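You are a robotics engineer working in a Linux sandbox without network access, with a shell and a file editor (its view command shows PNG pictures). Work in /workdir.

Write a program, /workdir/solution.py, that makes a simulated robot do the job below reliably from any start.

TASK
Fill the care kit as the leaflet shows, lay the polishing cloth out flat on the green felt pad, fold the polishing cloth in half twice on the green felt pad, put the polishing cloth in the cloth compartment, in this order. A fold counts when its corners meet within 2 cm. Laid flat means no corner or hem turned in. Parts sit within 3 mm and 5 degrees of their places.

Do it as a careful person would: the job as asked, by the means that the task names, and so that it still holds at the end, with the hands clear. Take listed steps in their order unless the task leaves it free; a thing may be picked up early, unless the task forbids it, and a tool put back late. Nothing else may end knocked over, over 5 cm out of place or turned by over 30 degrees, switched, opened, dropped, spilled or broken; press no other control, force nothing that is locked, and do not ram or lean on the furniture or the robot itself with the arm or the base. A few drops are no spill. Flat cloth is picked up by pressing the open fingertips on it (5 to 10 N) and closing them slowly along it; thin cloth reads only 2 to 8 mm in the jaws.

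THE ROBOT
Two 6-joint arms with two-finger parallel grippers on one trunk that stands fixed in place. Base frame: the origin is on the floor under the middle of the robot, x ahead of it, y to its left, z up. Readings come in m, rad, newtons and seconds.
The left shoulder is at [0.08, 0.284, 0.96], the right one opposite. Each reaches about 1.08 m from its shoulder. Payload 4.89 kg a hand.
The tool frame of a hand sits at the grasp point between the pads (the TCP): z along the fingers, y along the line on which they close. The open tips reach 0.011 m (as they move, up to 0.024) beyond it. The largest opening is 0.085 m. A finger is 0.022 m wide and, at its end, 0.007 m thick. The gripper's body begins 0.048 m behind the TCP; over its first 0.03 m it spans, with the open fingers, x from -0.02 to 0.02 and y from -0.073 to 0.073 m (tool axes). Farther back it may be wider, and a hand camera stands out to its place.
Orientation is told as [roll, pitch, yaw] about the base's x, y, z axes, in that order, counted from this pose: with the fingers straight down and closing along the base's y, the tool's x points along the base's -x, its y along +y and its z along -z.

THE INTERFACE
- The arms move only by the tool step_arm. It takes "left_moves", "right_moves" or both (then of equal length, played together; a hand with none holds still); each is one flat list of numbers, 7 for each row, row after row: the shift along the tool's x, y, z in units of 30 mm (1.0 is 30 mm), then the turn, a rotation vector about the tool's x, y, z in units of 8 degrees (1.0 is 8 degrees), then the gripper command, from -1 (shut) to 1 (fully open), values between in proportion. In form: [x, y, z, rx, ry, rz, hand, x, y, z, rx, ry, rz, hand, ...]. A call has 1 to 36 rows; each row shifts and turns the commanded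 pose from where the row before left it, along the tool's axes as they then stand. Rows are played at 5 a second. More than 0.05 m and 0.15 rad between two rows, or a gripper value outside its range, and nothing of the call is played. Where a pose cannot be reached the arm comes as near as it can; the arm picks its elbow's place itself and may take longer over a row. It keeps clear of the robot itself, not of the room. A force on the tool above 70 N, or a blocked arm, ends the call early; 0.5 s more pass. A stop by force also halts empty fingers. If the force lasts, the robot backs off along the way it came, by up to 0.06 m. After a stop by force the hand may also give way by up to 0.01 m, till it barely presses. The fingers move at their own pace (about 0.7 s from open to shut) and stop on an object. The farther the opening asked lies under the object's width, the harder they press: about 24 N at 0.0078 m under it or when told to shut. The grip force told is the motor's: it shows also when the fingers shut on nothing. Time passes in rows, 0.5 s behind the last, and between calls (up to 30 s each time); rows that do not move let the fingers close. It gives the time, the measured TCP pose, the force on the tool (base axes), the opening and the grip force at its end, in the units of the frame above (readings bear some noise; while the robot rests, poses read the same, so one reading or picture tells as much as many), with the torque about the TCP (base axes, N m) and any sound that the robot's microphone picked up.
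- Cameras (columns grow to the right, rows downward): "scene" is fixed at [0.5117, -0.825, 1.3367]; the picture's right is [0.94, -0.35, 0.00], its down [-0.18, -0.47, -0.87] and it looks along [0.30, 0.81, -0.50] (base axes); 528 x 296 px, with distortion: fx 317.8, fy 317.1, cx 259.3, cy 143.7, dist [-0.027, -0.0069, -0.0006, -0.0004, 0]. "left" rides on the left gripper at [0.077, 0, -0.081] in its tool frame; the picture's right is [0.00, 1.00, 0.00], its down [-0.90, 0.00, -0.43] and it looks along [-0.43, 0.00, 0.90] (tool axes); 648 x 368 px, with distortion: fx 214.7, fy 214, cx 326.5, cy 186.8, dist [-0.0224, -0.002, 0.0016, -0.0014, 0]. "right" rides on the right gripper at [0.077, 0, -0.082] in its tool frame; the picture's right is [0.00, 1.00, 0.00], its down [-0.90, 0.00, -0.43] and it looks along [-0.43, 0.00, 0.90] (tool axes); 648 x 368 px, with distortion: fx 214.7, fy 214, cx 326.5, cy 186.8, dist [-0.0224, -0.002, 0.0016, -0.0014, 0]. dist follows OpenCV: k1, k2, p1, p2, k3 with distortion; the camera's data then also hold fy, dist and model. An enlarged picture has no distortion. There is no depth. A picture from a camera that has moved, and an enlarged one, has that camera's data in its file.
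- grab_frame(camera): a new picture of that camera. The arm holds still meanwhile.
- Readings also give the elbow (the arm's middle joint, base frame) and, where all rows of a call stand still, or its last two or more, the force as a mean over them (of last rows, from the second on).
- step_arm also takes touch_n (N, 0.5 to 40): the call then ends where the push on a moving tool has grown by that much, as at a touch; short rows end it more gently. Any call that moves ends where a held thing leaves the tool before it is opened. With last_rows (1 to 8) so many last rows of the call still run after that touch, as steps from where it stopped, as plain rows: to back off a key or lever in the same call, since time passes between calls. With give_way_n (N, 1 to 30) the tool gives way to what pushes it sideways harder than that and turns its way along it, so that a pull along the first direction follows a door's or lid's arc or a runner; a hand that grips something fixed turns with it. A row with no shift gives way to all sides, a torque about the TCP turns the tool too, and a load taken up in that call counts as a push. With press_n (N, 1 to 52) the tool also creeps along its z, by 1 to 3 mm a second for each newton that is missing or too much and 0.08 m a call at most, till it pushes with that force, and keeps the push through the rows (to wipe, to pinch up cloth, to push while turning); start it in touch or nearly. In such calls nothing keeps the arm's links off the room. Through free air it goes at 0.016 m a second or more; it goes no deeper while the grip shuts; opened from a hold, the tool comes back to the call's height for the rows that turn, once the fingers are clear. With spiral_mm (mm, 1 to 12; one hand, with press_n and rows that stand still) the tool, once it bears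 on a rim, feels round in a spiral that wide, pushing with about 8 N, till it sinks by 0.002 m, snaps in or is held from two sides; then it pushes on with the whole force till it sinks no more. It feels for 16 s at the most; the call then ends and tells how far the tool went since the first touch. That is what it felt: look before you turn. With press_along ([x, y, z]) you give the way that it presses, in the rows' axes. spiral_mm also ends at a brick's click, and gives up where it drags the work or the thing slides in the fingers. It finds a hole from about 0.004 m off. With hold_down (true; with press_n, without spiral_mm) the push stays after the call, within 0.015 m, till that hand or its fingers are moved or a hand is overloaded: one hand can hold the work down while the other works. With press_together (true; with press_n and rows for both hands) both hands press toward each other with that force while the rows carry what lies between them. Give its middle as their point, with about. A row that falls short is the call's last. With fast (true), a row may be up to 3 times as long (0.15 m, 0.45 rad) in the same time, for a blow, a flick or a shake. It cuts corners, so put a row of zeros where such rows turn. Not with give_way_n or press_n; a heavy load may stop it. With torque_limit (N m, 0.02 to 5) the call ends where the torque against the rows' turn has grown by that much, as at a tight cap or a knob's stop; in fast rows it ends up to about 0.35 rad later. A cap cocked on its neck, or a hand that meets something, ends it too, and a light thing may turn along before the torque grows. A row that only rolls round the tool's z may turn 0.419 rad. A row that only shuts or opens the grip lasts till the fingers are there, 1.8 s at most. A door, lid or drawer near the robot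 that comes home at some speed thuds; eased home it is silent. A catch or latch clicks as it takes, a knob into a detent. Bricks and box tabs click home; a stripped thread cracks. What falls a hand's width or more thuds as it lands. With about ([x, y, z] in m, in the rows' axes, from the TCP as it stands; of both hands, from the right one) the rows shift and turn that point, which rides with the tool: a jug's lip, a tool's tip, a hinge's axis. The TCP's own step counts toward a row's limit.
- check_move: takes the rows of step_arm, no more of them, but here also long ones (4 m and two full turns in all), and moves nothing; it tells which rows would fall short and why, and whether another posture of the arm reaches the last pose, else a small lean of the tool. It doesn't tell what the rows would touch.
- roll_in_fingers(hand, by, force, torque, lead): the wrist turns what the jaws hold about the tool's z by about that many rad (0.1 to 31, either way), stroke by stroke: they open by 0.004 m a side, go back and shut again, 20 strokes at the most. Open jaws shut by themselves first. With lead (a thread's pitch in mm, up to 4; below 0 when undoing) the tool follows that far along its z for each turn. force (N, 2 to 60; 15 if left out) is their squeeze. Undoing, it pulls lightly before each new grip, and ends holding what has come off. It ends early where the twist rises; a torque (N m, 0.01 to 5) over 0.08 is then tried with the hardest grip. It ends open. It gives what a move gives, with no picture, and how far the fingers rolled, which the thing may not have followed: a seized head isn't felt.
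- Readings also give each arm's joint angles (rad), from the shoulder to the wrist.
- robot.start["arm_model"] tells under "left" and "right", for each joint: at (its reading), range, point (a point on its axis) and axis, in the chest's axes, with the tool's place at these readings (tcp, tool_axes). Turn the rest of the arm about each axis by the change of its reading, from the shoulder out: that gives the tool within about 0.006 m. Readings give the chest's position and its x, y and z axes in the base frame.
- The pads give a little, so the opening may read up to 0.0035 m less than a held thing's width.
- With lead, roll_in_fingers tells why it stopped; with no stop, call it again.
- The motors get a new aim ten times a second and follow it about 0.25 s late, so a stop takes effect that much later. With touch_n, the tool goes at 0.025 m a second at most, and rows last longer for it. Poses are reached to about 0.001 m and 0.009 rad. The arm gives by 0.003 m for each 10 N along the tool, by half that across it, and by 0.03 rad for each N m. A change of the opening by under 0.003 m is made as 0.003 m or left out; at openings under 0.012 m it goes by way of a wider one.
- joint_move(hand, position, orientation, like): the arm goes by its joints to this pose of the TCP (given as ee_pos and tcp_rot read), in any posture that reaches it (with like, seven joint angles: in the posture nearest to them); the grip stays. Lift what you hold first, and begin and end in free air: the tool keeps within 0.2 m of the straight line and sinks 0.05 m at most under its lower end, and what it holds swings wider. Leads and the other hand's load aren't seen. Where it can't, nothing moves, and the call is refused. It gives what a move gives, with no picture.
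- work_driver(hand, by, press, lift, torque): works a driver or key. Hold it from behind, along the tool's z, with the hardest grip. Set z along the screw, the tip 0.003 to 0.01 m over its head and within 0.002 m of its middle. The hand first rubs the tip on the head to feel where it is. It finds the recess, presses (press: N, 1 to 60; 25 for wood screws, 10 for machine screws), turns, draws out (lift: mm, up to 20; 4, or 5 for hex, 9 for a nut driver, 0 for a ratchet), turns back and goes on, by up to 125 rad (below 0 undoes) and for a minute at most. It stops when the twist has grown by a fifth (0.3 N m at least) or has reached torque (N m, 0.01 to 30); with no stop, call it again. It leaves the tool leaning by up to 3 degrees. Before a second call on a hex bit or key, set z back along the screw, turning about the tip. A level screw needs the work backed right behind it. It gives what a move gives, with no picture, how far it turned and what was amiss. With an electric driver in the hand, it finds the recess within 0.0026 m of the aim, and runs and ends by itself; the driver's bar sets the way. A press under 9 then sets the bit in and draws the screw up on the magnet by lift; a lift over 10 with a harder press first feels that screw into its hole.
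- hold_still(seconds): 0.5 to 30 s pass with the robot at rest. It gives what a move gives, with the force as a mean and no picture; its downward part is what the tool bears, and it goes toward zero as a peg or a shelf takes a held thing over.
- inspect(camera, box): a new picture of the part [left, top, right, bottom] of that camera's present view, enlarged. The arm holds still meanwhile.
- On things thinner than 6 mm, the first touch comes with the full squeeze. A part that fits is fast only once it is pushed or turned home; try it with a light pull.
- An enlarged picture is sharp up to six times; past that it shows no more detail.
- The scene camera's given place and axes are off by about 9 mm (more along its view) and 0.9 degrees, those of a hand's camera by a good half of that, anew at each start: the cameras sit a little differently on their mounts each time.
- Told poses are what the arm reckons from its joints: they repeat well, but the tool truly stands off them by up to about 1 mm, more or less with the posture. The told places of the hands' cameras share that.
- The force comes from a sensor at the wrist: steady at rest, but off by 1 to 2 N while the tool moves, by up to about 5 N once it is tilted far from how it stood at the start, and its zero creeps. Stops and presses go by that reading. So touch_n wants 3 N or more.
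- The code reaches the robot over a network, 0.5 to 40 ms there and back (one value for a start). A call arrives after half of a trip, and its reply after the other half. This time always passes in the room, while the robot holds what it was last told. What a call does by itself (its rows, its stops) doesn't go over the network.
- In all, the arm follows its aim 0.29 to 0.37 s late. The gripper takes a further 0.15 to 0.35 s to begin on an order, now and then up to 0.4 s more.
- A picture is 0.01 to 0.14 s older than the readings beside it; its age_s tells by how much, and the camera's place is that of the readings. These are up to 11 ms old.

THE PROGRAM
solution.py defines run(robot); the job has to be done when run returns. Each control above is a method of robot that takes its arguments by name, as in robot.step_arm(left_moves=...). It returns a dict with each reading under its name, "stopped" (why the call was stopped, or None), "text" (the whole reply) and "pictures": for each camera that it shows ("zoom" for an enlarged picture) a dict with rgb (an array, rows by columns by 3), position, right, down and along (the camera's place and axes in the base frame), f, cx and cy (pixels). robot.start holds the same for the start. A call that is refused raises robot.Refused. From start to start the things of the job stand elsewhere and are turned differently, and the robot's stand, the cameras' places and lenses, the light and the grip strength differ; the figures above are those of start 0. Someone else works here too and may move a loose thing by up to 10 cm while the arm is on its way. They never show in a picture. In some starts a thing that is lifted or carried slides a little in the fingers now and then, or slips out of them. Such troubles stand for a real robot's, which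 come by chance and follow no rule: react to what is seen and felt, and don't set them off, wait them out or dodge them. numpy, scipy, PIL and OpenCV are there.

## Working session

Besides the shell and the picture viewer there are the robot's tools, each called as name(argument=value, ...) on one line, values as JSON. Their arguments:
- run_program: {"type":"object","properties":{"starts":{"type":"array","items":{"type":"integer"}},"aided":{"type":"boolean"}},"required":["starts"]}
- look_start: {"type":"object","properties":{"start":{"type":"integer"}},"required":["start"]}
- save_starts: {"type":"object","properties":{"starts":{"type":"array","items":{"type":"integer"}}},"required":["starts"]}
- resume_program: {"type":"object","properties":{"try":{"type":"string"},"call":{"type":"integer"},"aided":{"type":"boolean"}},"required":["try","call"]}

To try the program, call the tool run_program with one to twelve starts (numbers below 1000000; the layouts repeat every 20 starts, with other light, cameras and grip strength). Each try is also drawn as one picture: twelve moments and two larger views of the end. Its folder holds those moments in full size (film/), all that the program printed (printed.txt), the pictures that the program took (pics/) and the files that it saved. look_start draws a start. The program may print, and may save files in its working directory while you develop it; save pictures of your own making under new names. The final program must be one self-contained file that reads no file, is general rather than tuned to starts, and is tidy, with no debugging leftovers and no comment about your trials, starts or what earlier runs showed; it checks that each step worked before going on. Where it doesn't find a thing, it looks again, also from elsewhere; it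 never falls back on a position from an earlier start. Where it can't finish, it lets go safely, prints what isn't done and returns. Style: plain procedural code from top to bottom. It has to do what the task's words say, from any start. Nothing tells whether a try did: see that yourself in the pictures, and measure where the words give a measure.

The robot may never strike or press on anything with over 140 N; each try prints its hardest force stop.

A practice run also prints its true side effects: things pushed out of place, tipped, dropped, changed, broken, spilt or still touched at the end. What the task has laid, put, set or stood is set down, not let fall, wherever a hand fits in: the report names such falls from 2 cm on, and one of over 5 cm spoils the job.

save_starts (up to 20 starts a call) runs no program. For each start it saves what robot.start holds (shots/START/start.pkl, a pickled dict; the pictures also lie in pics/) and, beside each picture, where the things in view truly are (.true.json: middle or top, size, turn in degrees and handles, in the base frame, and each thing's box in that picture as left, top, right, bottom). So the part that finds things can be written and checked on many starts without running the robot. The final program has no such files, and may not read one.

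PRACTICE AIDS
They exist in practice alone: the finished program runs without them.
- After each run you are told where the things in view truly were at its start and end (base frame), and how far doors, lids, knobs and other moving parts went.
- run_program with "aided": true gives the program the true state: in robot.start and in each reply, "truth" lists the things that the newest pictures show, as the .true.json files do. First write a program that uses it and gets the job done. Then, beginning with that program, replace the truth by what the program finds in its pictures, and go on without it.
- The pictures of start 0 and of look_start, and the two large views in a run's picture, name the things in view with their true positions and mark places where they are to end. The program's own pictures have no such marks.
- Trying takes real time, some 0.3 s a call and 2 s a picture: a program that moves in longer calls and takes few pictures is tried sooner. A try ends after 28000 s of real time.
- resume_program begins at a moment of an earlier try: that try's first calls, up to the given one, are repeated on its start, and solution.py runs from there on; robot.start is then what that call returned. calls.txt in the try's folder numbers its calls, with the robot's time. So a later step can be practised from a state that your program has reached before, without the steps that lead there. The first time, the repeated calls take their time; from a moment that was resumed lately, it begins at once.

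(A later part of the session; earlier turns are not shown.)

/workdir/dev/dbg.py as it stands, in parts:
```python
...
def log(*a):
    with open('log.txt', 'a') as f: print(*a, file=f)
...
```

View /workdir/v/a.png

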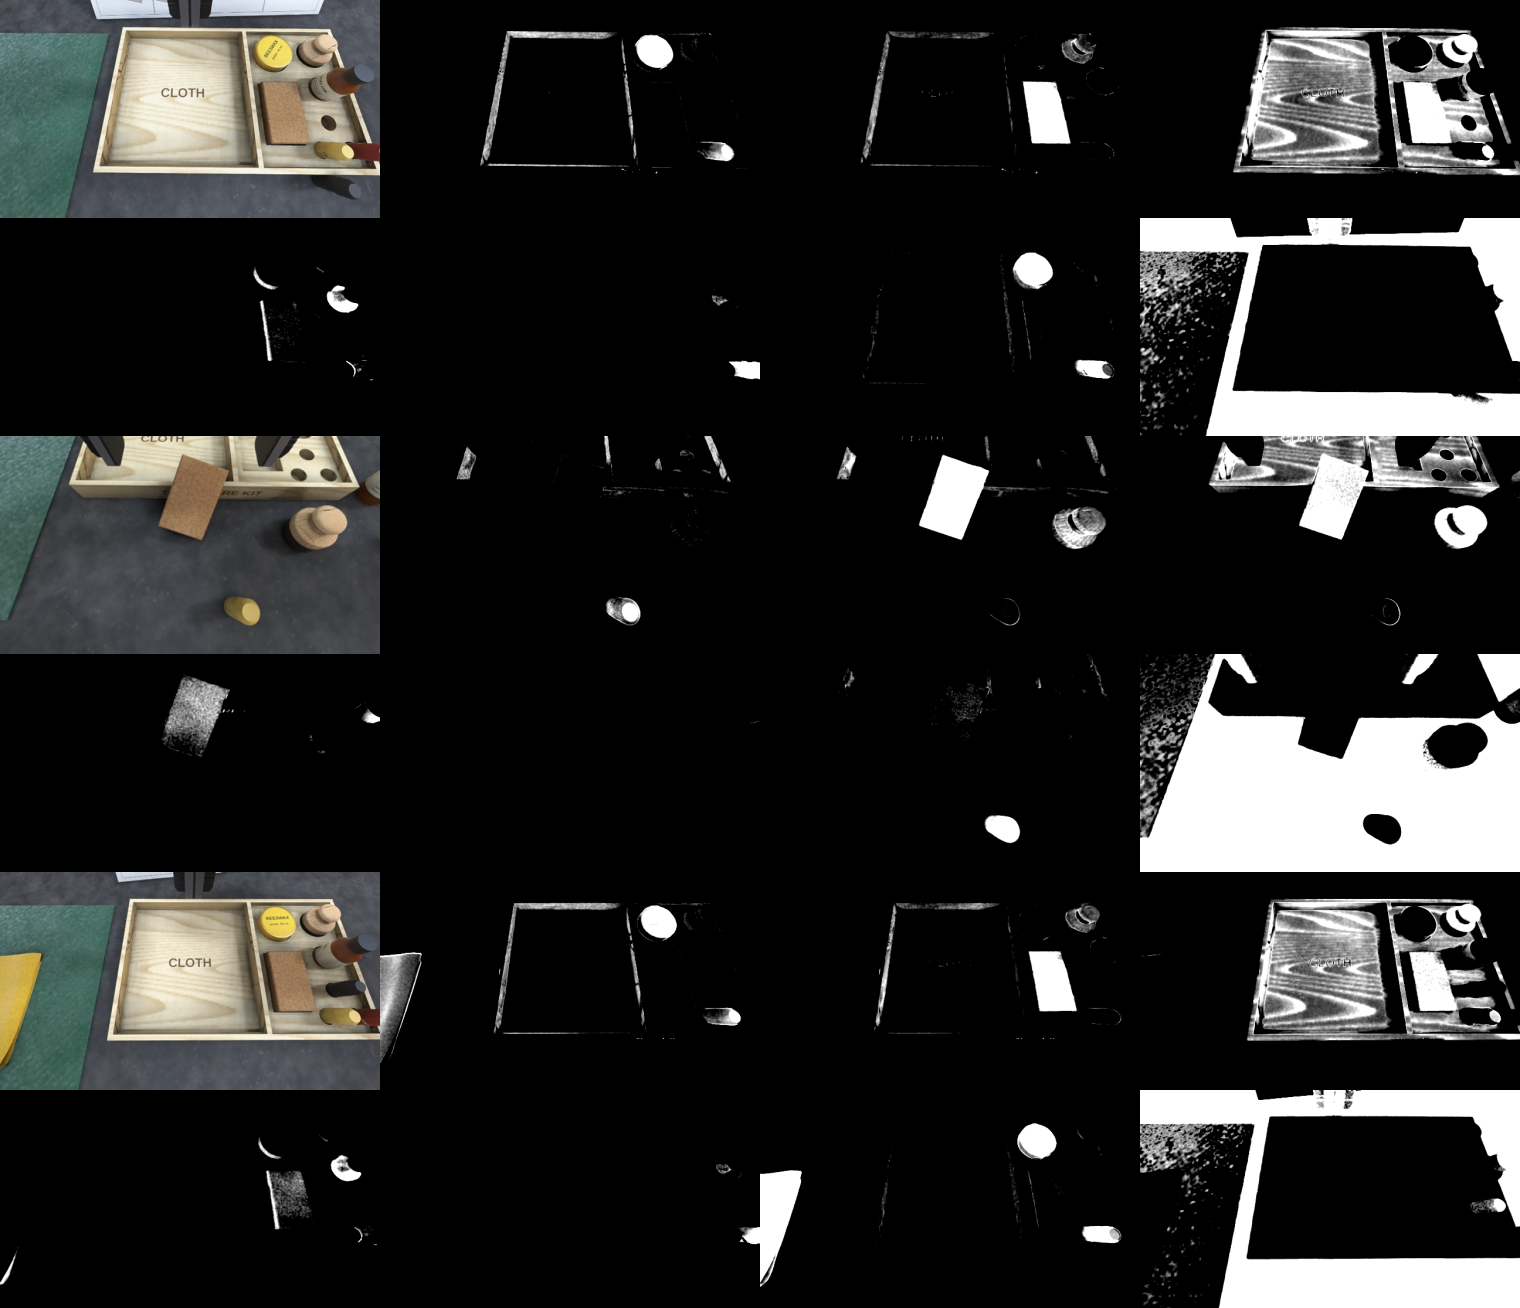

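```bash
cd /workdir; sed -n 256,276p runs/124_start413/log.txt | cut -c1-150; for s in 403 404 406 407 408 410 411 413 416 418; do python3 - $s <<'E'
import sys,re,numpy as np
L=open(f'runs/124_start{sys.argv[1]}/log.txt').read().split('\n')
k=[i for i,l in enumerate(L) if l.startswith('   = hem')][-1]
q=lambda l: eval(re.search(r'q=(\[.*?\])',l).group(1))
A=[l for l in L[k:] if 'arch/follow_hem' in l]; c=eval(re.search(r'\[\[.*\]\]',[l for l in L[k:] if l.startswith('   cloth (')][0]).group(0)); c=np.array(c)
low=c[c[:,2]<0.78]; hi=c[c[:,2]>0.78]
p=[l for l in L if l.startswith('   = packet')][0]; s=[l for l in L if l.startswith('   = strip')][0]; sl=[l for l in L if l.startswith('   = slid')][0]
print(sys.argv[1],'end-far',round((q(A[2])[0]-low[:,0].mean())*1000),'bite',np.round((hi[:,2]-q(A[0])[2])*1000),'strip',s[16:23],re.findall(r'\[-2[89]\d.*?\]',s),p[p.find('(0.'):],sl[sl.find('[['):])
E
done
```

```text
#191 t=354.7 sight_folded/look_down l q=[0.7704, 0.1309, 0.9989, 0.002, -0.004, -0.002] F=[-0.6, 0.1, 0.2] w=0.0  
#192 PIC 040_look_down left
   cloth ([[0.864, 0.185, 0.745], [0.864, 0.182, 0.744], [0.574, 0.179, 0.728], [0.571, 0.179, 0.733]], 0.754, 0.51) [3, 6, 290, 291, 293, 293]
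   corners [[0.863, 0.186], [0.597, 0.181], [0.597, 0.033], [0.867, 0.041]] blunt 0.012 area 0.464
STATE strip 192
   = strip True [0.273, 0.15] 0.977 (0.754, [[0, 3, 1], [-3, 0, 5], [-292, -4, -14], 'max', 6])
#193 t=360.8 grasp_hem/follow_hem l q=[0.6026, 0.1586, 0.7375, -1.6128, 1.092, -0.0989] F=[-0.5, -0.3, -0.6] w=0.0565  
#193 t=360.8 grasp_hem/follow_hem r q=[0.6022, 0.0599, 0.739, 1.8406, 1.0132, 0.5155] F=[-5.1, 0.7, -0.9] w=0.0565  
#194 t=364.5 work_jaws/follow_hem l q=[0.5858, 0.1595, 0.7475, -1.6018, 1.1043, -0.0987] F=[0.4, -0.7, 0.8] w=0.0022  
#194 t=364.5 work_jaws/follow_hem r q=[0.5863, 0.0586, 0.7479, 1.8369, 1.0189, 0.5078] F=[-0.2, 0.9, -1.4] w=0.0022  
   = hem True [0.0022, 0.0022]
#195 t=368.2 arch/follow_hem l q=[0.7501, 0.1605, 0.8497, -1.5404, -0.1444, -0.1048] F=[0.9, 1.1, 0.5] w=0.0022  
#195 t=368.2 arch/follow_hem r q=[0.7529, 0.0616, 0.8497, 1.569, -0.1451, 0.3978] F=[-1.3, -0.3, -0.3] w=0.0022  
#196 PIC 041_far_hem left
   cloth ([[0.863, 0.185, 0.744], [0.863, 0.182, 0.744], [0.751, 0.179, 0.865], [0.752, 0.179, 0.864]], 0.868, 0.29) [1, 3, 163, 164, 165, 165]
#197 t=370.8 arch/follow_hem l q=[0.8343, 0.1641, 0.7616, -1.546, 0.0013, -0.092] F=[-0.1, 0.5, 1.4] w=0.0022  
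#197 t=370.8 arch/follow_hem r q=[0.8403, 0.0636, 0.7616, 1.5948, -0.0181, 0.3977] F=[-1.0, -0.6, -0.1] w=0.0022  
#198 t=374.3 fold_again/follow_hem l q=[0.8647, 0.1641, 0.7888, -1.5461, 0.0006, -0.105] F=[0.7, 1.5, 0.5] w=0.0299  
#198 t=374.3 fold_again/follow_hem r q=[0.8706, 0.0641, 0.7876, 1.589, -0.0025, 0.398] F=[-1.3, -0.4, 0.2] w=0.0299  
#199 t=375.6 fold_again/follow_hem l q=[0.8334, 0.2036, 0.8718, -1.5458, 0.0065, -0.0989] F=[0.8, -0.1, 0.5] w=0.0299  
#199 t=375.6 fold_again/follow_hem r q=[0.8421, 0.0226, 0.8717, 1.595, -0.0098, 0.4049] F=[-0.6, -0.8, -0.7] w=0.0299  
403 end-far -32 bite [17. 17.] strip [0.261, ['[-292, 0, -14]'] (0.756, [[-2, 3, 0], [3, -4, -1], [-2, -2, 2], 'max', 6]) [[-2, 3, 0], [4, -4, -1], [-1, -2, 2], 'max', 7]
404 end-far -28 bite [12.  9.] strip [0.273, ['[-293, -6, -10]'] (0.755, [[1, 4, 1], [4, 0, -1], [-4, 0, 2], 'max', 8]) [[1, 4, 1], [4, -1, -1], [-4, 0, 2], 'max', 7]
406 end-far -29 bite [12. 13.] strip [0.273, ['[-293, 0, -12]'] (0.756, [[-1, 5, 1], [4, -2, -1], [0, 2, 3], 'max', 7]) [[0, 5, 1], [6, -3, 0], [0, 2, 2], 'max', 7]
407 end-far -32 bite [15. 18.] strip [0.271, ['[-291, -3, -14]'] (0.759, [[-1, 7, 0], [7, -3, -2], [-3, 1, 2], 'max', 10]) [[-1, 8, 0], [10, -5, -2], [-2, 2, 2], 'max', 12]
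408 end-far -29 bite [12.  9.] strip [0.273, ['[-292, -4, -11]'] (0.754, [[0, 1, 0], [3, -1, -1], [-2, 0, 2], 'max', 5]) [[-1, 2, 0], [3, -2, 0], [-2, 1, 2], 'max', 5]
410 end-far -26 bite [14. 11.] strip [0.274, ['[-292, -6, -12]'] (0.756, [[1, 4, 1], [0, 3, -1], [0, 0, 3], 'max', 5]) [[1, 4, 1], [5, -2, 0], [-2, 2, 2], 'max', 7]
411 end-far -32 bite [14. 12.] strip [0.273, ['[-294, -7, -13]'] (0.756, [[-2, 4, 0], [-1, 1, -2], [-4, 0, 2], 'max', 5]) [[-1, 4, 0], [2, -3, 0], [-4, 0, 2], 'max', 7]
413 end-far -29 bite [15. 14.] strip [0.273, ['[-292, -4, -14]'] (0.759, [[0, 3, 0], [1, 0, -1], [8, 2, 2], 'max', 10]) [[-1, 3, 0], [-2, -1, -1], [18, 3, 2], 'max', 19]
416 end-far -26 bite [13. 12.] strip [0.273, ['[-294, -4, -14]'] (0.755, [[0, 4, 0], [3, 0, -1], [0, 1, 2], 'max', 4]) [[-1, 4, 0], [8, -5, -1], [-2, 2, 2], 'max', 10]
418 end-far -27 bite [14. 12.] strip [0.273, ['[-294, -8, -12]'] (0.755, [[0, 2, 1], [2, 2, -1], [3, 0, 2], 'max', 5]) [[1, 3, 1], [7, -2, -1], [0, 2, 2], 'max', 7]
```

```bash
cd /workdir; cat > dev/nose.py <<'E'
import sys,glob,re,numpy as np
rows=[]
for g in sys.argv[1:]:
  for d in sorted(glob.glob(f'runs/{g}_start*')):
    try: L=open(d+'/log.txt').read().split('\n')
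    except Exception: continue
    kp=[i for i,l in enumerate(L) if l.startswith('   = packet')]; ks=[i for i,l in enumerate(L) if l.startswith('   = strip')]
    if not kp or not ks: continue
    cor=lambda k: np.array(eval(re.search(r'\[\[.*\]\]',[l for l in L[:k] if l.startswith('   corners')][-1]).group(0)))
    s,p=cor(ks[-1]),cor(kp[0]); al=s[0]+s[3]-s[1]-s[2]; al/=np.linalg.norm(al)
    nose=[round(((p[i]-s[j])@al+0.147)*1000) for i,j in ((1,0),(2,3))]; far=[round((p[i]-s[i])@al*1000) for i in (0,3)]
    v=lambda l:[int(x) for x in re.findall(r'-?\d+',l[l.find('[['):])]
    sl=[l for l in L if l.startswith('   = slid')]; e=[l for l in L if l.startswith('   = end')]; cr=[l for l in L if l.startswith('   = crease')]
    try: P=v(L[kp[0]]); rows.append((sum(nose)/2,d[5:].replace('_start',':'),'nose',nose,'far',far,'top',re.search(r'\((0\.\d+)',L[kp[0]]).group(1),'near,flap',(P[3],P[6]),'slid',sl and (v(sl[0])[3],v(sl[0])[6]),cr and cr[-1].split()[-1],'end',e and v(e[0])[-1]))
    except Exception as x: pass
for r in sorted(rows): print(*r[1:])
E
python3 dev/nose.py 095 103 108 122 123 124
```

```text
122:350 nose [-113, -113] far [-1, -1] top 0.758 near,flap (-1, -290) slid [] [] end []
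095:136 nose [1, 2] far [-4, 4] top 0.764 near,flap (4, 0) slid (8, -2) 0.0031 end 15
123:372 nose [1, 2] far [-5, -1] top 0.755 near,flap (0, -2) slid (4, -2) 0.0032 end 11
123:385 nose [3, 2] far [-3, 2] top 0.756 near,flap (1, 1) slid (7, -2) 0.0033 end 11
095:143 nose [6, 0] far [-1, -5] top 0.755 near,flap (3, -2) slid (6, -2) 0.0029 end 14
108:333 nose [5, 1] far [1, 1] top 0.755 near,flap (2, 0) slid (8, -2) 0.0029 end 12
122:359 nose [3, 3] far [-1, -5] top 0.756 near,flap (0, -2) slid (5, -4) 0.0035 end 14
123:369 nose [3, 3] far [-3, -3] top 0.756 near,flap (1, -2) slid (3, -2) 0.0028 end 11
095:128 nose [5, 2] far [-2, 0] top 0.755 near,flap (2, -2) slid (4, -1) 0.005 end 13
108:321 nose [2, 5] far [-2, 3] top 0.755 near,flap (1, 0) slid (7, -2) 0.0033 end 15
123:397 nose [2, 5] far [-4, 0] top 0.755 near,flap (0, -2) slid (6, -4) 0.0026 end 15
095:142 nose [-1, 9] far [-5, -2] top 0.764 near,flap (-5, 6) slid (29, -14) 0.0028 end 52
095:145 nose [5, 3] far [-3, 1] top 0.755 near,flap (2, -2) slid (3, -4) 0.0032 end 17
108:330 nose [5, 3] far [0, 2] top 0.758 near,flap (1, 2) slid (6, 0) 0.0032 end 11
108:337 nose [4, 4] far [-2, 1] top 0.755 near,flap (2, 0) slid (6, -4) 0.0027 end 16
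122:358 nose [3, 5] far [-3, 0] top 0.756 near,flap (4, 0) slid (6, 0) 0.0029 end 11
123:379 nose [5, 3] far [-1, -2] top 0.755 near,flap (4, -2) slid (5, -2) 0.0041 end 16
123:382 nose [6, 2] far [2, -1] top 0.758 near,flap (2, 2) slid (6, 0) 0.0032 end 13
123:389 nose [2, 6] far [-5, -1] top 0.756 near,flap (2, -2) slid (3, -1) 0.0029 end 16
123:392 nose [4, 4] far [-1, 3] top 0.755 near,flap (3, 1) slid (6, -2) 0.0029 end 14
124:416 nose [3, 5] far [0, 3] top 0.755 near,flap (3, 0) slid (8, -2) 0.0036 end 15
095:134 nose [6, 3] far [-2, -2] top 0.755 near,flap (3, -1) slid (6, -2) 0.004 end 14
095:144 nose [5, 4] far [-4, -2] top 0.755 near,flap (2, -2) slid (4, -3) 0.003 end 16
103:130 nose [5, 4] far [-3, 2] top 0.757 near,flap (3, -1) slid (6, -2) 0.0035 end 12
103:303 nose [6, 3] far [-1, -1] top 0.756 near,flap (2, -2) slid (6, -3) 0.0029 end 14
103:314 nose [9, 0] far [0, -4] top 0.757 near,flap (2, -8) slid (2, -5) 0.0029 end 13
103:316 nose [4, 5] far [1, -1] top 0.755 near,flap (5, 0) slid (5, -1) 0.0032 end 12
108:328 nose [6, 3] far [-2, 3] top 0.758 near,flap (-3, 2) slid (16, -7) 0.0028 end 15
122:351 nose [6, 3] far [2, 1] top 0.755 near,flap (4, -2) slid (6, -3) 0.0032 end 14
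123:370 nose [4, 5] far [-2, 0] top 0.756 near,flap (1, -2) slid (4, -3) 0.0027 end 13
123:401 nose [3, 6] far [1, 2] top 0.756 near,flap (3, 2) slid (5, -2) 0.0025 end 14
124:407 nose [9, 0] far [-1, 0] top 0.759 near,flap (7, -3) slid (10, -2) 0.0044 end 15
124:410 nose [4, 5] far [-3, 2] top 0.756 near,flap (0, 0) slid (5, -2) 0.0032 end 14
124:411 nose [5, 4] far [-1, 1] top 0.756 near,flap (-1, -4) slid (2, -4) 0.0031 end 11
124:418 nose [3, 6] far [-2, 6] top 0.755 near,flap (2, 3) slid (7, 0) 0.0033 end 10
095:120 nose [7, 3] far [-2, -1] top 0.754 near,flap (6, -2) slid (8, -2) 0.0029 end 17
095:135 nose [4, 6] far [-2, -3] top 0.756 near,flap (2, 0) slid (6, -2) 0.0032 end 12
103:305 nose [4, 6] far [-1, 2] top 0.757 near,flap (3, -4) slid (4, -3) 0.0036 end 10
108:324 nose [5, 5] far [2, 3] top 0.755 near,flap (3, 0) slid (7, -2) 0.0043 end 12
108:326 nose [5, 5] far [-2, -2] top 0.756 near,flap (2, -4) slid (2, 0) 0.0029 end 13
122:356 nose [3, 7] far [-9, 3] top 0.761 near,flap (4, 2) slid (11, -4) 0.004 end 24
122:357 nose [9, 1] far [3, 1] top 0.757 near,flap (8, -3) slid (8, -3) 0.0028 end 14
123:402 nose [6, 4] far [1, -1] top 0.755 near,flap (4, 0) slid (6, 0) 0.0026 end 13
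124:404 nose [5, 5] far [-2, 0] top 0.755 near,flap (4, -4) slid (4, -4) 0.0032 end 13
108:335 nose [6, 5] far [-2, -1] top 0.756 near,flap (1, -4) slid (3, -2) 0.0029 end 14
123:365 nose [10, 1] far [0, 1] top 0.758 near,flap (5, -6) slid (5, -3) 0.0032 end 11
124:403 nose [6, 5] far [-3, -2] top 0.756 near,flap (3, -2) slid (4, -1) 0.0044 end 12
124:406 nose [6, 5] far [1, 2] top 0.756 near,flap (4, 0) slid (6, 0) 0.0028 end 15
124:408 nose [6, 5] far [-2, 3] top 0.754 near,flap (3, -2) slid (3, -2) 0.0027 end 13
122:354 nose [6, 6] far [0, 6] top 0.754 near,flap (3, 1) slid (6, -2) 0.0027 end 12
103:307 nose [2, 12] far [-3, 6] top 0.759 near,flap (2, 4) slid (5, -2) 0.0027 end 13
103:309 nose [9, 5] far [3, 1] top 0.755 near,flap (7, -2) slid (7, -2) 0.0032 end 14
122:360 nose [8, 6] far [2, 9] top 0.761 near,flap (1, 0) slid (5, -2) 0.004 end 11
103:312 nose [10, 5] far [-2, 7] top 0.759 near,flap (7, -6) slid (6, -5) 0.0036 end 13
108:339 nose [2, 13] far [-5, 13] top 0.763 near,flap (-3, 3) slid (25, -16) 0.0027 end 68
122:352 nose [3, 13] far [-2, 7] top 0.769 near,flap (13, -8) slid (29, -14) 0.0027 end 49
103:121 nose [4, 15] far [-3, 9] top 0.767 near,flap (8, -8) slid (6, -3) 0.0033 end 14
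108:322 nose [15, 4] far [3, 5] top 0.765 near,flap (6, -1) slid (10, -4) 0.0032 end 15
122:361 nose [10, 15] far [3, 14] top 0.759 near,flap (4, -2) slid (7, -2) 0.0028 end 19
122:362 nose [7, 20] far [0, 17] top 0.762 near,flap (0, 0) slid (8, -4) 0.0032 end 20
124:413 nose [13, 14] far [8, 12] top 0.759 near,flap (1, 8) slid (-2, 18) 0.0058 end 21
103:300 nose [13, 16] far [-4, 21] top 0.765 near,flap (5, 0) slid (11, -2) 0.0031 end 17
108:338 nose [10, 19] far [-2, 16] top 0.761 near,flap (-1, 6) slid (7, -2) 0.0033 end 12
```

```bash
cd /workdir; ls; wc -l src/*.py; cat src/00_head.py src/10_motion.py src/20_vision.py
```

```text
__pycache__
dev
mk.sh
mont.py
pics
runs
shots
solution.py
src
stack.py
start0
tab.py
v
   47 src/00_head.py
  160 src/10_motion.py
  292 src/20_vision.py
  314 src/30_find.py
  145 src/35_survey.py
  340 src/40_kit.py
  229 src/50_spread.py
  335 src/60_fold.py
   34 src/70_run.py
 1896 total
"""Fill the care kit, lay the polishing cloth flat, fold it twice and put it in its compartment."""
import cv2
import numpy as np
from scipy import ndimage
from scipy.spatial import ConvexHull
from scipy.spatial.transform import Rotation

HANDS = ("left", "right")
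UP = np.array([0.0, 0.0, 1.0])
QUARTER = np.pi / 2

# What the robot knows at the moment: last readings, grip commands, camera corrections, things found.
S = {}


def vec(*values):
    return np.array(values, float)


def unit(v):
    return v / (np.linalg.norm(v) + 1e-12)


def heading(angle):
    return vec(np.cos(angle), np.sin(angle), 0)


def bearing(v):
    return float(np.arctan2(v[1], v[0]))


def wrap(angle, period=2 * np.pi):
    return (angle + period / 2) % period - period / 2


def turn(angle):
    return Rotation.from_rotvec([0, 0, angle]).as_matrix()


def at_height(p, z):
    return vec(p[0], p[1], z)


def apart(a, b):
    return float(np.hypot(a[0] - b[0], a[1] - b[1]))


# ---------------------------------------------------------------- moving the arms
#
# A pose is [x, y, z, yaw, lean x, lean y]: the place of the shut fingertips, the turn of the hand
# about its fingers, and the way in which the fingers are tipped from straight down (rad).

FINGERS_DOWN = np.diag([-1.0, 1.0, -1.0])
TIP = 0.023
WIDEST = 0.085
LONGEST_STRETCH = 0.80


def pose(tip, yaw=0.0, lean=(0.0, 0.0)):
    return vec(tip[0], tip[1], tip[2], yaw, lean[0], lean[1])


def shifted(q, by):
    return q + np.r_[by, 0, 0, 0]


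def tool_axes(q):
    return Rotation.from_rotvec([q[5], -q[4], 0]).as_matrix() @ turn(q[3]) @ FINGERS_DOWN


def at_level(q, z):
    return shifted(q, (z - q[2]) * UP)


def advanced(q, by):
    return shifted(q, by * tool_axes(q)[:, 2])


def tip_shortfall(width):
    """How far open fingertips stay behind the place of shut ones."""
    return 0.013 * (width / WIDEST) ** 2.7


def finger_boxes(width):
    """One finger and its half of the gripper's body, as boxes in the tool's axes, from the shut tip."""
    end, half = -tip_shortfall(width), width / 2
    return [((-0.011, half, end - 0.012), (0.011, half + 0.008, end)),
            ((-0.011, half, end - 0.039), (0.011, half + 0.013, end - 0.012)),
            ((-0.014, half, end - 0.057), (0.014, half + 0.027, end - 0.036)),
            ((-0.020, 0.4 * half + 0.003, -0.087), (0.020, 0.5 * half + 0.053, end - 0.058)),
            ((-0.020, 0.0, -0.100), (0.020, 0.047, -0.071))]


def pose_of(tip, axes):
    lean = unit(axes[:2, 2]) * np.arccos(np.clip(-axes[2, 2], -1, 1))
    return pose(tip, bearing((tool_axes(pose(tip, 0, lean)) @ FINGERS_DOWN).T @ -axes[:, 0]), lean)


def here(hand):
    axes = Rotation.from_euler("xyz", S["now"][hand + "_tcp_rot"]).as_matrix() @ FINGERS_DOWN
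    q = pose_of(vec(*S["now"][hand + "_ee_pos"]) + TIP * axes[:, 2], axes)
    outward = arm_plane(hand, q[:3] - 0.265 * axes[:, 2])
    q[3] = outward + wrap(q[3] - outward)
    return q


def opening(hand):
    return S["now"][hand + "_width"]


def arm_plane(hand, wrist):
    """Bearing of the plane in which the arm bends when its wrist is at this point."""
    out = wrist - S["base"][hand]
    side = 0.134 if hand == "left" else -0.134
    return bearing(out) + np.arcsin(np.clip(side / np.hypot(out[0], out[1]), -1, 1))


def stretch(hand, q):
    """Distance that upper arm and forearm have to span for a pose."""
    along = tool_axes(q)[:, 2]
    wrist = q[:3] - 0.265 * along
    across = heading(arm_plane(hand, wrist) + QUARTER)
    span = wrist - 0.1 * unit(np.cross(along, across)) - S["base"][hand]
    return np.linalg.norm(span - across * (span @ across))


def reachable(hand, tip, yaw=0.0, lean=(0.0, 0.0)):
    """The pose, with the fingers tipped outward no more than the arm's reach demands."""
    outward = unit((tip - S["base"][hand])[:2])
    for extra in np.arange(0, 1.0, 0.02):
        q = pose(tip, yaw, np.add(lean, extra * outward))
        if stretch(hand, q) < LONGEST_STRETCH:
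            break
    return q


def rows_between(a, b, count, width):
    rows = []
    points = [a + (b - a) * k / count for k in range(count + 1)]
    for p, q in zip(points, points[1:]):
        was, will = tool_axes(p), tool_axes(q)
        shift = was.T @ (q[:3] - TIP * will[:, 2] - p[:3] + TIP * was[:, 2])
        spin = Rotation.from_matrix(was.T @ will).as_rotvec()
        grip = np.clip(2 * width / WIDEST - 1, -1, 1)
        rows.append([float(v) for v in (*shift / 0.03, *spin / np.radians(8), grip)])
    return rows


def follow(ways, step=0.04, widths=None, **options):
    """Play poses for one hand or, in step, for both. Returns whether the last ones were reached."""
    rows = {hand: [] for hand in ways}
    last = {hand: here(hand) for hand in ways}
    for k in range(len(next(iter(ways.values())))):
        count = 1
        for hand, way in ways.items():
            change = way[k] - last[hand]
            turning = abs(change[3]) + np.linalg.norm(change[4:])
            count = max(count, np.ceil(np.linalg.norm(change[:3]) / step), np.ceil(turning / 0.14))
        for hand, way in ways.items():
            if widths is not None:
                S["grip"][hand] = widths[k]
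            rows[hand] += rows_between(last[hand], way[k], int(count), S["grip"][hand])
            last[hand] = way[k]
    for first in range(0, len(next(iter(rows.values()))), 36):
        moves = {hand + "_moves": sum(rows[hand][first:first + 36], []) for hand in ways}
        S["now"] = S["robot"].step_arm(**moves, **options)
        if S["now"]["stopped"] or "reach" in S["now"]["text"] or "would meet" in S["now"]["text"]:
            break
    return not S["now"]["stopped"] and all(
        np.linalg.norm(here(hand)[:3] - last[hand][:3]) < 0.012 for hand in ways)


def move(hand, *way, step=0.04, width=None, **options):
    if width is not None:
        S["grip"][hand] = width
    return follow({hand: way}, step, **options)


def settle(hand, q):
    """Take out what the arm still lags behind a pose."""
    if np.linalg.norm(here(hand)[:3] - q[:3]) > 0.0014:
        move(hand, q)


def set_grip(hands, width):
    follow({hand: [here(hand)] * 2 for hand in hands}, widths=[width] * 2)


def touched():
    return "as was asked" in (S["now"]["stopped"] or "")


def begin(robot):
    start = robot.start
    chest = vec(*start["chest position"])
    S.clear()
    S.update(robot=robot, now=start, grey={}, mount={}, grip={}, base={}, camera={})
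    for hand in HANDS:
        S["mount"][hand] = np.zeros(6)
        S["grip"][hand] = opening(hand)
        S["base"][hand] = chest + start["arm_model"][hand]["point"][0]
        q, pic = here(hand), start["pictures"][hand]
        view = np.column_stack([pic["right"], pic["down"], pic["along"]])
        lens = {key: pic[key] for key in ("f", "fy", "cx", "cy", "dist") if key in pic}
        S["camera"][hand] = (tool_axes(q).T @ (pic["position"] - q[:3]), tool_axes(q).T @ view, lens, pic["rgb"].shape)


# ---------------------------------------------------------------- pictures and geometry

# How far a hand camera may sit off its told place (m) and axes (rad).
MOUNT_SPREAD = vec(0.003, 0.003, 0.008, 0.006, 0.006, 0.006)

# Colours as ranges of log(red / green), log(green / blue) and log(brightness), against the table's grey.
TONES = {
    "felt": ((-2.0, -0.13), (-0.1, 0.6), (-1.0, 2.0)),
    "pine": ((-0.04, 0.22), (0.10, 0.50), (0.45, 3.0)),
    "beech": ((0.06, 0.32), (0.17, 0.48), (0.55, 3.0)),
    "cork": ((0.17, 0.42), (0.27, 0.48), (0.45, 3.0)),
    "lacquer": ((-0.10, 0.185), (0.35, 3.0), (0.3, 3.0)),
    "yellow": ((-0.10, 0.30), (0.43, 3.0), (0.15, 3.0)),
    "brown": ((0.28, 1.00), (0.33, 2.0), (-0.3, 0.80)),
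    "red": ((0.50, 2.00), (-0.02, 0.40), (-0.2, 2.0)),
    "black": ((-0.20, 0.25), (-0.20, 0.28), (-4.0, -0.48)),
    "shiny black": ((-0.30, 0.25), (-0.40, 0.12), (-4.0, 0.45)),
    "cloth": ((0.02, 0.45), (0.28, 3.0), (-0.9, 3.0)),
    "cloth on pine": ((-0.05, 0.45), (0.48, 3.0), (-0.9, 3.0)),
    "table": ((-0.10, 0.12), (-0.10, 0.12), (-0.9, 0.45)),
}

# The colours that may be behind a patch that is burnt out to white.
PALE = ("beech", "cork", "lacquer")


def aimed(pic, mount):
    """The picture with its camera's place and axes corrected by a mount error."""
    axes = np.column_stack([pic["right"], pic["down"], pic["along"]])
    focal = vec(pic["f"], pic.get("fy", pic["f"]))
    return dict(pic, eye=pic["position"] + axes @ mount[:3], focal=focal,
                axes=axes @ Rotation.from_rotvec(mount[3:]).as_matrix())


def distorted(pic, xy):
    k1, k2, p1, p2, k3 = pic.get("dist", (0, 0, 0, 0, 0))
    x, y = xy[..., 0], xy[..., 1]
    r2 = np.minimum(x * x + y * y, 4.0)
    k = 1 + r2 * (k1 + r2 * (k2 + r2 * k3))
    return np.stack([x * k + 2 * p1 * x * y + p2 * (r2 + 2 * x * x),
                     y * k + 2 * p2 * x * y + p1 * (r2 + 2 * y * y)], -1)


def project(pic, points):
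    local = (points - pic["eye"]) @ pic["axes"]
    xy = local[..., :2] / np.maximum(local[..., 2:], 1e-3)
    return distorted(pic, xy) * pic["focal"] + (pic["cx"], pic["cy"])


def rays(pic, pixels):
    seen = (np.asarray(pixels, float) - (pic["cx"], pic["cy"])) / pic["focal"]
    xy = seen
    for _ in range(6):
        xy = xy + seen - distorted(pic, xy)
    return np.concatenate([xy, np.ones_like(xy[..., :1])], -1) @ pic["axes"].T


def on_level(pic, pixels, z):
    """Where the lines of sight through these pixels meet the height z."""
    ray = rays(pic, pixels)
    return pic["eye"] + ray * ((z - pic["eye"][2]) / np.minimum(ray[..., 2], -1e-3))[..., None]


def sample(pic, image, points):
    pixels = project(pic, points).astype(np.float32)
    flat = pixels.reshape(-1, pixels.shape[-2], 2)
    values = cv2.remap(image, flat[..., 0], flat[..., 1], cv2.INTER_LINEAR)
    return values.reshape(pixels.shape[:-1] + image.shape[2:])


def grid(centre, half, z, cell):
    """Points of a level square; rows run along x and columns along y."""
    steps = np.arange(-round(half / cell), round(half / cell) + 1) * cell
    x, y = np.meshgrid(centre[0] + steps, centre[1] + steps, indexing="ij")
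    return np.stack([x, y, np.full_like(x, z)], -1)


def box_corners(low, high):
    return np.array([(x, y, z) for x in (low[0], high[0]) for y in (low[1], high[1]) for z in (low[2], high[2])])


def blot(pic, mask, points):
    pixels = np.clip(project(pic, points), -5000, 5000)
    cv2.fillConvexPoly(mask, cv2.convexHull(np.round(pixels).astype(np.int32)), 0)


def table_grey(pixels):
    """The table's colour as a camera shows it. A warm or cool cast leaves green midway between red and blue."""
    red, green, blue = np.log(pixels).T
    grey = np.median(pixels[np.abs(green - (red + blue) / 2) < 0.08], 0)
    for _ in range(2):
        shares = pixels / grey
        plain = (np.ptp(shares, axis=1) < 0.3 * shares.mean(1)) & (shares[:, 1] < 1.12 * shares[:, 0])
        grey = np.median(pixels[plain], 0)
    return grey


def prepared(pic, hand, q, width):
    """A hand camera's picture, with its colours balanced and a mask of what the fingers leave free."""
    pic = aimed(pic, S["mount"][hand])
    free = np.ones(pic["rgb"].shape[:2], np.float32)
    for low, high in finger_boxes(width):
        for side in (1, -1):
            corners = box_corners(np.subtract(low, 0.003), np.add(high, 0.003)) * (1, side, 1)
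            blot(pic, free, q[:3] + corners @ tool_axes(q).T)
    colour = cv2.GaussianBlur(pic["rgb"].astype(np.float32), (0, 0), 0.7) + 4
    light = colour.mean(-1)
    dim = (free > 0) & (light > 30) & (light < 140)
    if hand not in S["grey"]:
        S["grey"][hand] = table_grey(colour[dim])
    relative = np.log(colour / S["grey"][hand])
    tones = np.dstack([relative[..., 0] - relative[..., 1], relative[..., 1] - relative[..., 2], relative.max(-1)])
    plain = dim & (np.abs(tones[..., :2]).max(-1) < 0.08)
    level = np.median(tones[..., 2][plain]) if plain.mean() > 0.03 else 0.0
    tones[..., 2] -= level
    burnt_out = colour[..., :2] > 250
    tones[..., :2] = np.where(burnt_out, np.maximum(tones[..., :2], (0.08, 0.14)), tones[..., :2])
    lost_red = (burnt_out[..., :1] & ~burnt_out[..., 1:]) * np.float32((0.15, 0, 0))
    balanced = np.exp(relative - level).astype(np.float32)
    return dict(pic, free=free, tones=tones.astype(np.float32), lost_red=lost_red, glare=burnt_out.all(-1),
                balanced=balanced, hand=hand)


def table_shade(pic):
    """How much brighter the table is round each pixel than it is on the whole."""
    hues, light = pic["tones"][::4, ::4, :2], pic["tones"][::4, ::4, 2]
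    plain = (np.abs(hues).max(-1) < 0.12) * (np.abs(light - 0.1) < 0.6) * pic["free"][::4, ::4]
    total, share = (ndimage.gaussian_filter(layer, 0.023 * pic["f"]) for layer in (plain * light, plain))
    return cv2.resize(total / (share + 0.02), pic["free"].shape[::-1])


def likeness(pic, tone):
    """For each pixel, from 0 to 1, how well it has this colour."""
    low, high = np.transpose(TONES[tone])
    tones = pic["tones"] - table_shade(pic)[..., None] * (0, 0, 1) if tone == "black" else pic["tones"]
    inside = np.minimum(tones + pic["lost_red"] - low, high - tones) / (0.06, 0.08, 0.2)
    return np.clip(inside.min(-1) + 0.5, 0.85 * pic["glare"] * (tone in PALE), 1).astype(np.float32)


def mix(pic, red, green, blue):
    return pic["balanced"] @ np.float32((red, green, blue))


def look(hand, at=None, size=None):
    """A picture from a hand; with a point and a size (m), an enlarged one of that place."""
    if at is None:
        pic = S["robot"].grab_frame(camera=hand)["pictures"][hand]
    else:
        q = here(hand)
        axes = tool_axes(q)
        eye, view, lens, (rows, columns, _) = S["camera"][hand]
        camera = dict(lens, position=q[:3] + axes @ eye)
        camera.update(zip(("right", "down", "along"), (axes @ view).T))
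        camera = aimed(camera, S["mount"][hand])
        rim = project(camera, at + size / 2 * np.array([heading(a) for a in np.arange(8) * np.pi / 4]))
        low = np.clip(rim.min(0), 0, (columns - 60, rows - 40))
        high = np.clip(rim.max(0), low + (60, 40), (columns, rows))
        pic = S["robot"].inspect(camera=hand, box=[int(v) for v in (*low, *high)])["pictures"]["zoom"]
    return prepared(pic, hand, here(hand), opening(hand))


def plan_view(pics, tone, centre, half, heights, cell, unseen=0.0, strict=False):
    """Map of where a colour stands at these heights; if strict, in every picture that sees the place."""
    least, total, count = 1.0, 0.0, 0
    for pic in pics:
        image = np.dstack([likeness(pic, tone) * pic["free"], pic["free"]])
        layer = np.mean([sample(pic, image, grid(centre, half, z, cell)) for z in heights], 0)
        seen = layer[..., 1] > 0.45
        share = layer[..., 0] / np.maximum(layer[..., 1], 0.85)
        least, total, count = np.minimum(least, np.where(seen, share, 1)), total + seen * share, count + seen
    mean = total / np.maximum(count, 1)
    return np.where(count > 0, (least + mean) / 2 * (count / len(pics)) ** 0.6 if strict else mean, unseen)


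def best_match(plan, centre, cell, size, yaws, border, allowed=None):
    """Where a disc (size: diameter) or rectangle (size: two sides) stands out best on a map."""
    reach = int((np.linalg.norm(size) / 2 + border) / cell) + 2
    local = grid((0, 0), reach * cell, 0, cell)
    best = (-1.0, None, 0.0)
    for yaw in yaws:
        if np.size(size) == 1:
            beyond = np.linalg.norm(local, axis=-1) - size / 2
        else:
            beyond = (np.abs(local @ turn(yaw))[..., :2] - np.divide(size, 2)).max(-1)
        inside, ring = beyond < 0, (beyond > 0) & (beyond < border)
        kernel = (inside / inside.sum() - ring / ring.sum()).astype(np.float32)
        score = cv2.filter2D(plan.astype(np.float32), -1, kernel, borderType=cv2.BORDER_CONSTANT)
        if allowed is not None:
            score[~allowed] = -1
        index = np.unravel_index(score.argmax(), score.shape)
        if score[index] > best[0]:
            best = (float(score[index]), centre[:2] + (vec(*index) - plan.shape[0] // 2) * cell, yaw)
    return best


def snap(pic, image, points, normals, reach):
    """Along each normal, the offset at which the image falls most steeply, and by how much."""
    offsets = np.linspace(-reach, reach, 41)
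    lines = points[:, None] + offsets[None, :, None] * normals[:, None]
    profile = sample(pic, image, lines)
    pixel = np.linalg.norm(points - pic["eye"], axis=1).mean() / pic["focal"][0]
    slope = -ndimage.gaussian_filter1d(profile, max(1.0, 0.7 * pixel / (reach / 20)), order=1, mode="nearest")
    best = np.clip(slope.argmax(1), 1, 39)
    index = np.arange(len(points))
    before, peak, after = slope[index, best - 1], slope[index, best], slope[index, best + 1]
    fine = np.clip(0.5 * (before - after) / np.minimum(before - 2 * peak + after, -1e-9), -1, 1)
    span = int(np.clip(2.5 * pixel / (reach / 20), 4, 15))
    fall = profile[index, np.maximum(best - span, 0)] - profile[index, np.minimum(best + span, 40)]
    usable = (sample(pic, pic["free"], lines).min(1) > 0.99) & (best > 1) & (best < 39)
    return offsets[best] + fine * reach / 20, np.where(usable, fall, 0.0)


def rectangle_edges(centre, size, z, spacing=0.008, margin=0.004):
    """Points along a level rectangle, with their outward normals."""
    points, normals = [], []
    for k in range(4):
        out, along = heading(k * QUARTER), heading((k + 1) * QUARTER)
        half = size[(k + 1) % 2] / 2 - margin
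        for t in np.linspace(-half, half, int(2 * half / spacing) + 2):
            points.append(at_height(centre, z) + out * size[k % 2] / 2 + along * t)
            normals.append(out)
    return np.array(points), np.array(normals)


def circle_edges(centre, diameter, z, count=24):
    normals = np.array([heading(a) for a in np.arange(count) * 2 * np.pi / count])
    return at_height(centre, z) + normals * diameter / 2, normals


def placed(place, points):
    """Points of a thing that stands at place = [x, y, z, yaw], in the base frame."""
    return place[:3] + points @ turn(place[3]).T


def block_outline(pic, place, size, spacing=0.008):
    """The edges of a block that stand out against the table: its top's far ones and its foot's near ones."""
    points, normals = rectangle_edges((0, 0), size, size[2], spacing)
    facing = ((pic["eye"] - placed(place, points)) * (normals @ turn(place[3]).T)).sum(1) > 0
    points[facing, 2] = 0
    return points, normals


def fit_edges(pics, place, model, reaches, free=(0, 1, 3), mount_too=False):
    """Move a thing's model till its edges lie on those in the pictures.

    model(pic, place) lists (image, points, normals, least fall) in the thing's own frame. With
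    mount_too, the camera's mount error is fitted as well. Returns the place and the share of
    the edge points that were met.
    """
    place, free, hand = np.array(place, float), list(free), pics[0]["hand"]
    mount, met = S["mount"][hand], 0.0
    for reach in reaches:
        found, asked = [], 0
        for pic in pics:
            pic = aimed(pic, mount)
            for image, points, normals, least in model(pic, place):
                world, outward = placed(place, points), normals @ turn(place[3]).T
                offset, fall = snap(pic, image, world, outward, reach)
                good = fall > least
                asked += (good | (sample(pic, pic["free"] * ~pic["glare"], world[None])[0] > 0.99)).sum()
                pixels = project(pic, world + offset[:, None] * outward)
                found.append((pic, points[good], normals[good], pixels[good]))
        if sum(len(f[1]) for f in found) < 8:
            return place, 0.0

        def misfit(x):
            trial = place.copy()
            trial[free] = x[:len(free)]
            out = []
            for pic, points, normals, pixels in found:
                world = placed(trial, points)
                seen = on_level(aimed(pic, x[len(free):] if mount_too else mount), pixels, world[:, 2])
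                out.append(((seen - world) * (normals @ turn(trial[3]).T)).sum(1))
            return np.concatenate(out)

        x = np.r_[place[free], mount] if mount_too else place[free]
        prior = np.r_[np.zeros(len(free)), 0.0015 / MOUNT_SPREAD][:len(x)]
        error = misfit(x)
        slopes = np.column_stack([(misfit(x + 1e-4 * e) - error) / 1e-4 for e in np.eye(len(x))])
        change = np.zeros(len(x))
        for scale in np.geomspace(reach, max(reach / 8, 0.0005), 8):
            weight = 1 / (1 + ((error + slopes @ change) / scale) ** 2) ** 2
            normal = slopes.T @ (slopes * weight[:, None]) + np.diag(prior ** 2 + 1e-6)
            change = -np.linalg.solve(normal, slopes.T @ (weight * error) + prior ** 2 * x)
        x = x + change
        place[free] = x[:len(free)]
        mount = x[len(free):] if mount_too else mount
        met = (np.abs(misfit(x)) < 0.0012).sum() / max(asked, 1)
    S["mount"][hand] = mount
    return place, met
```

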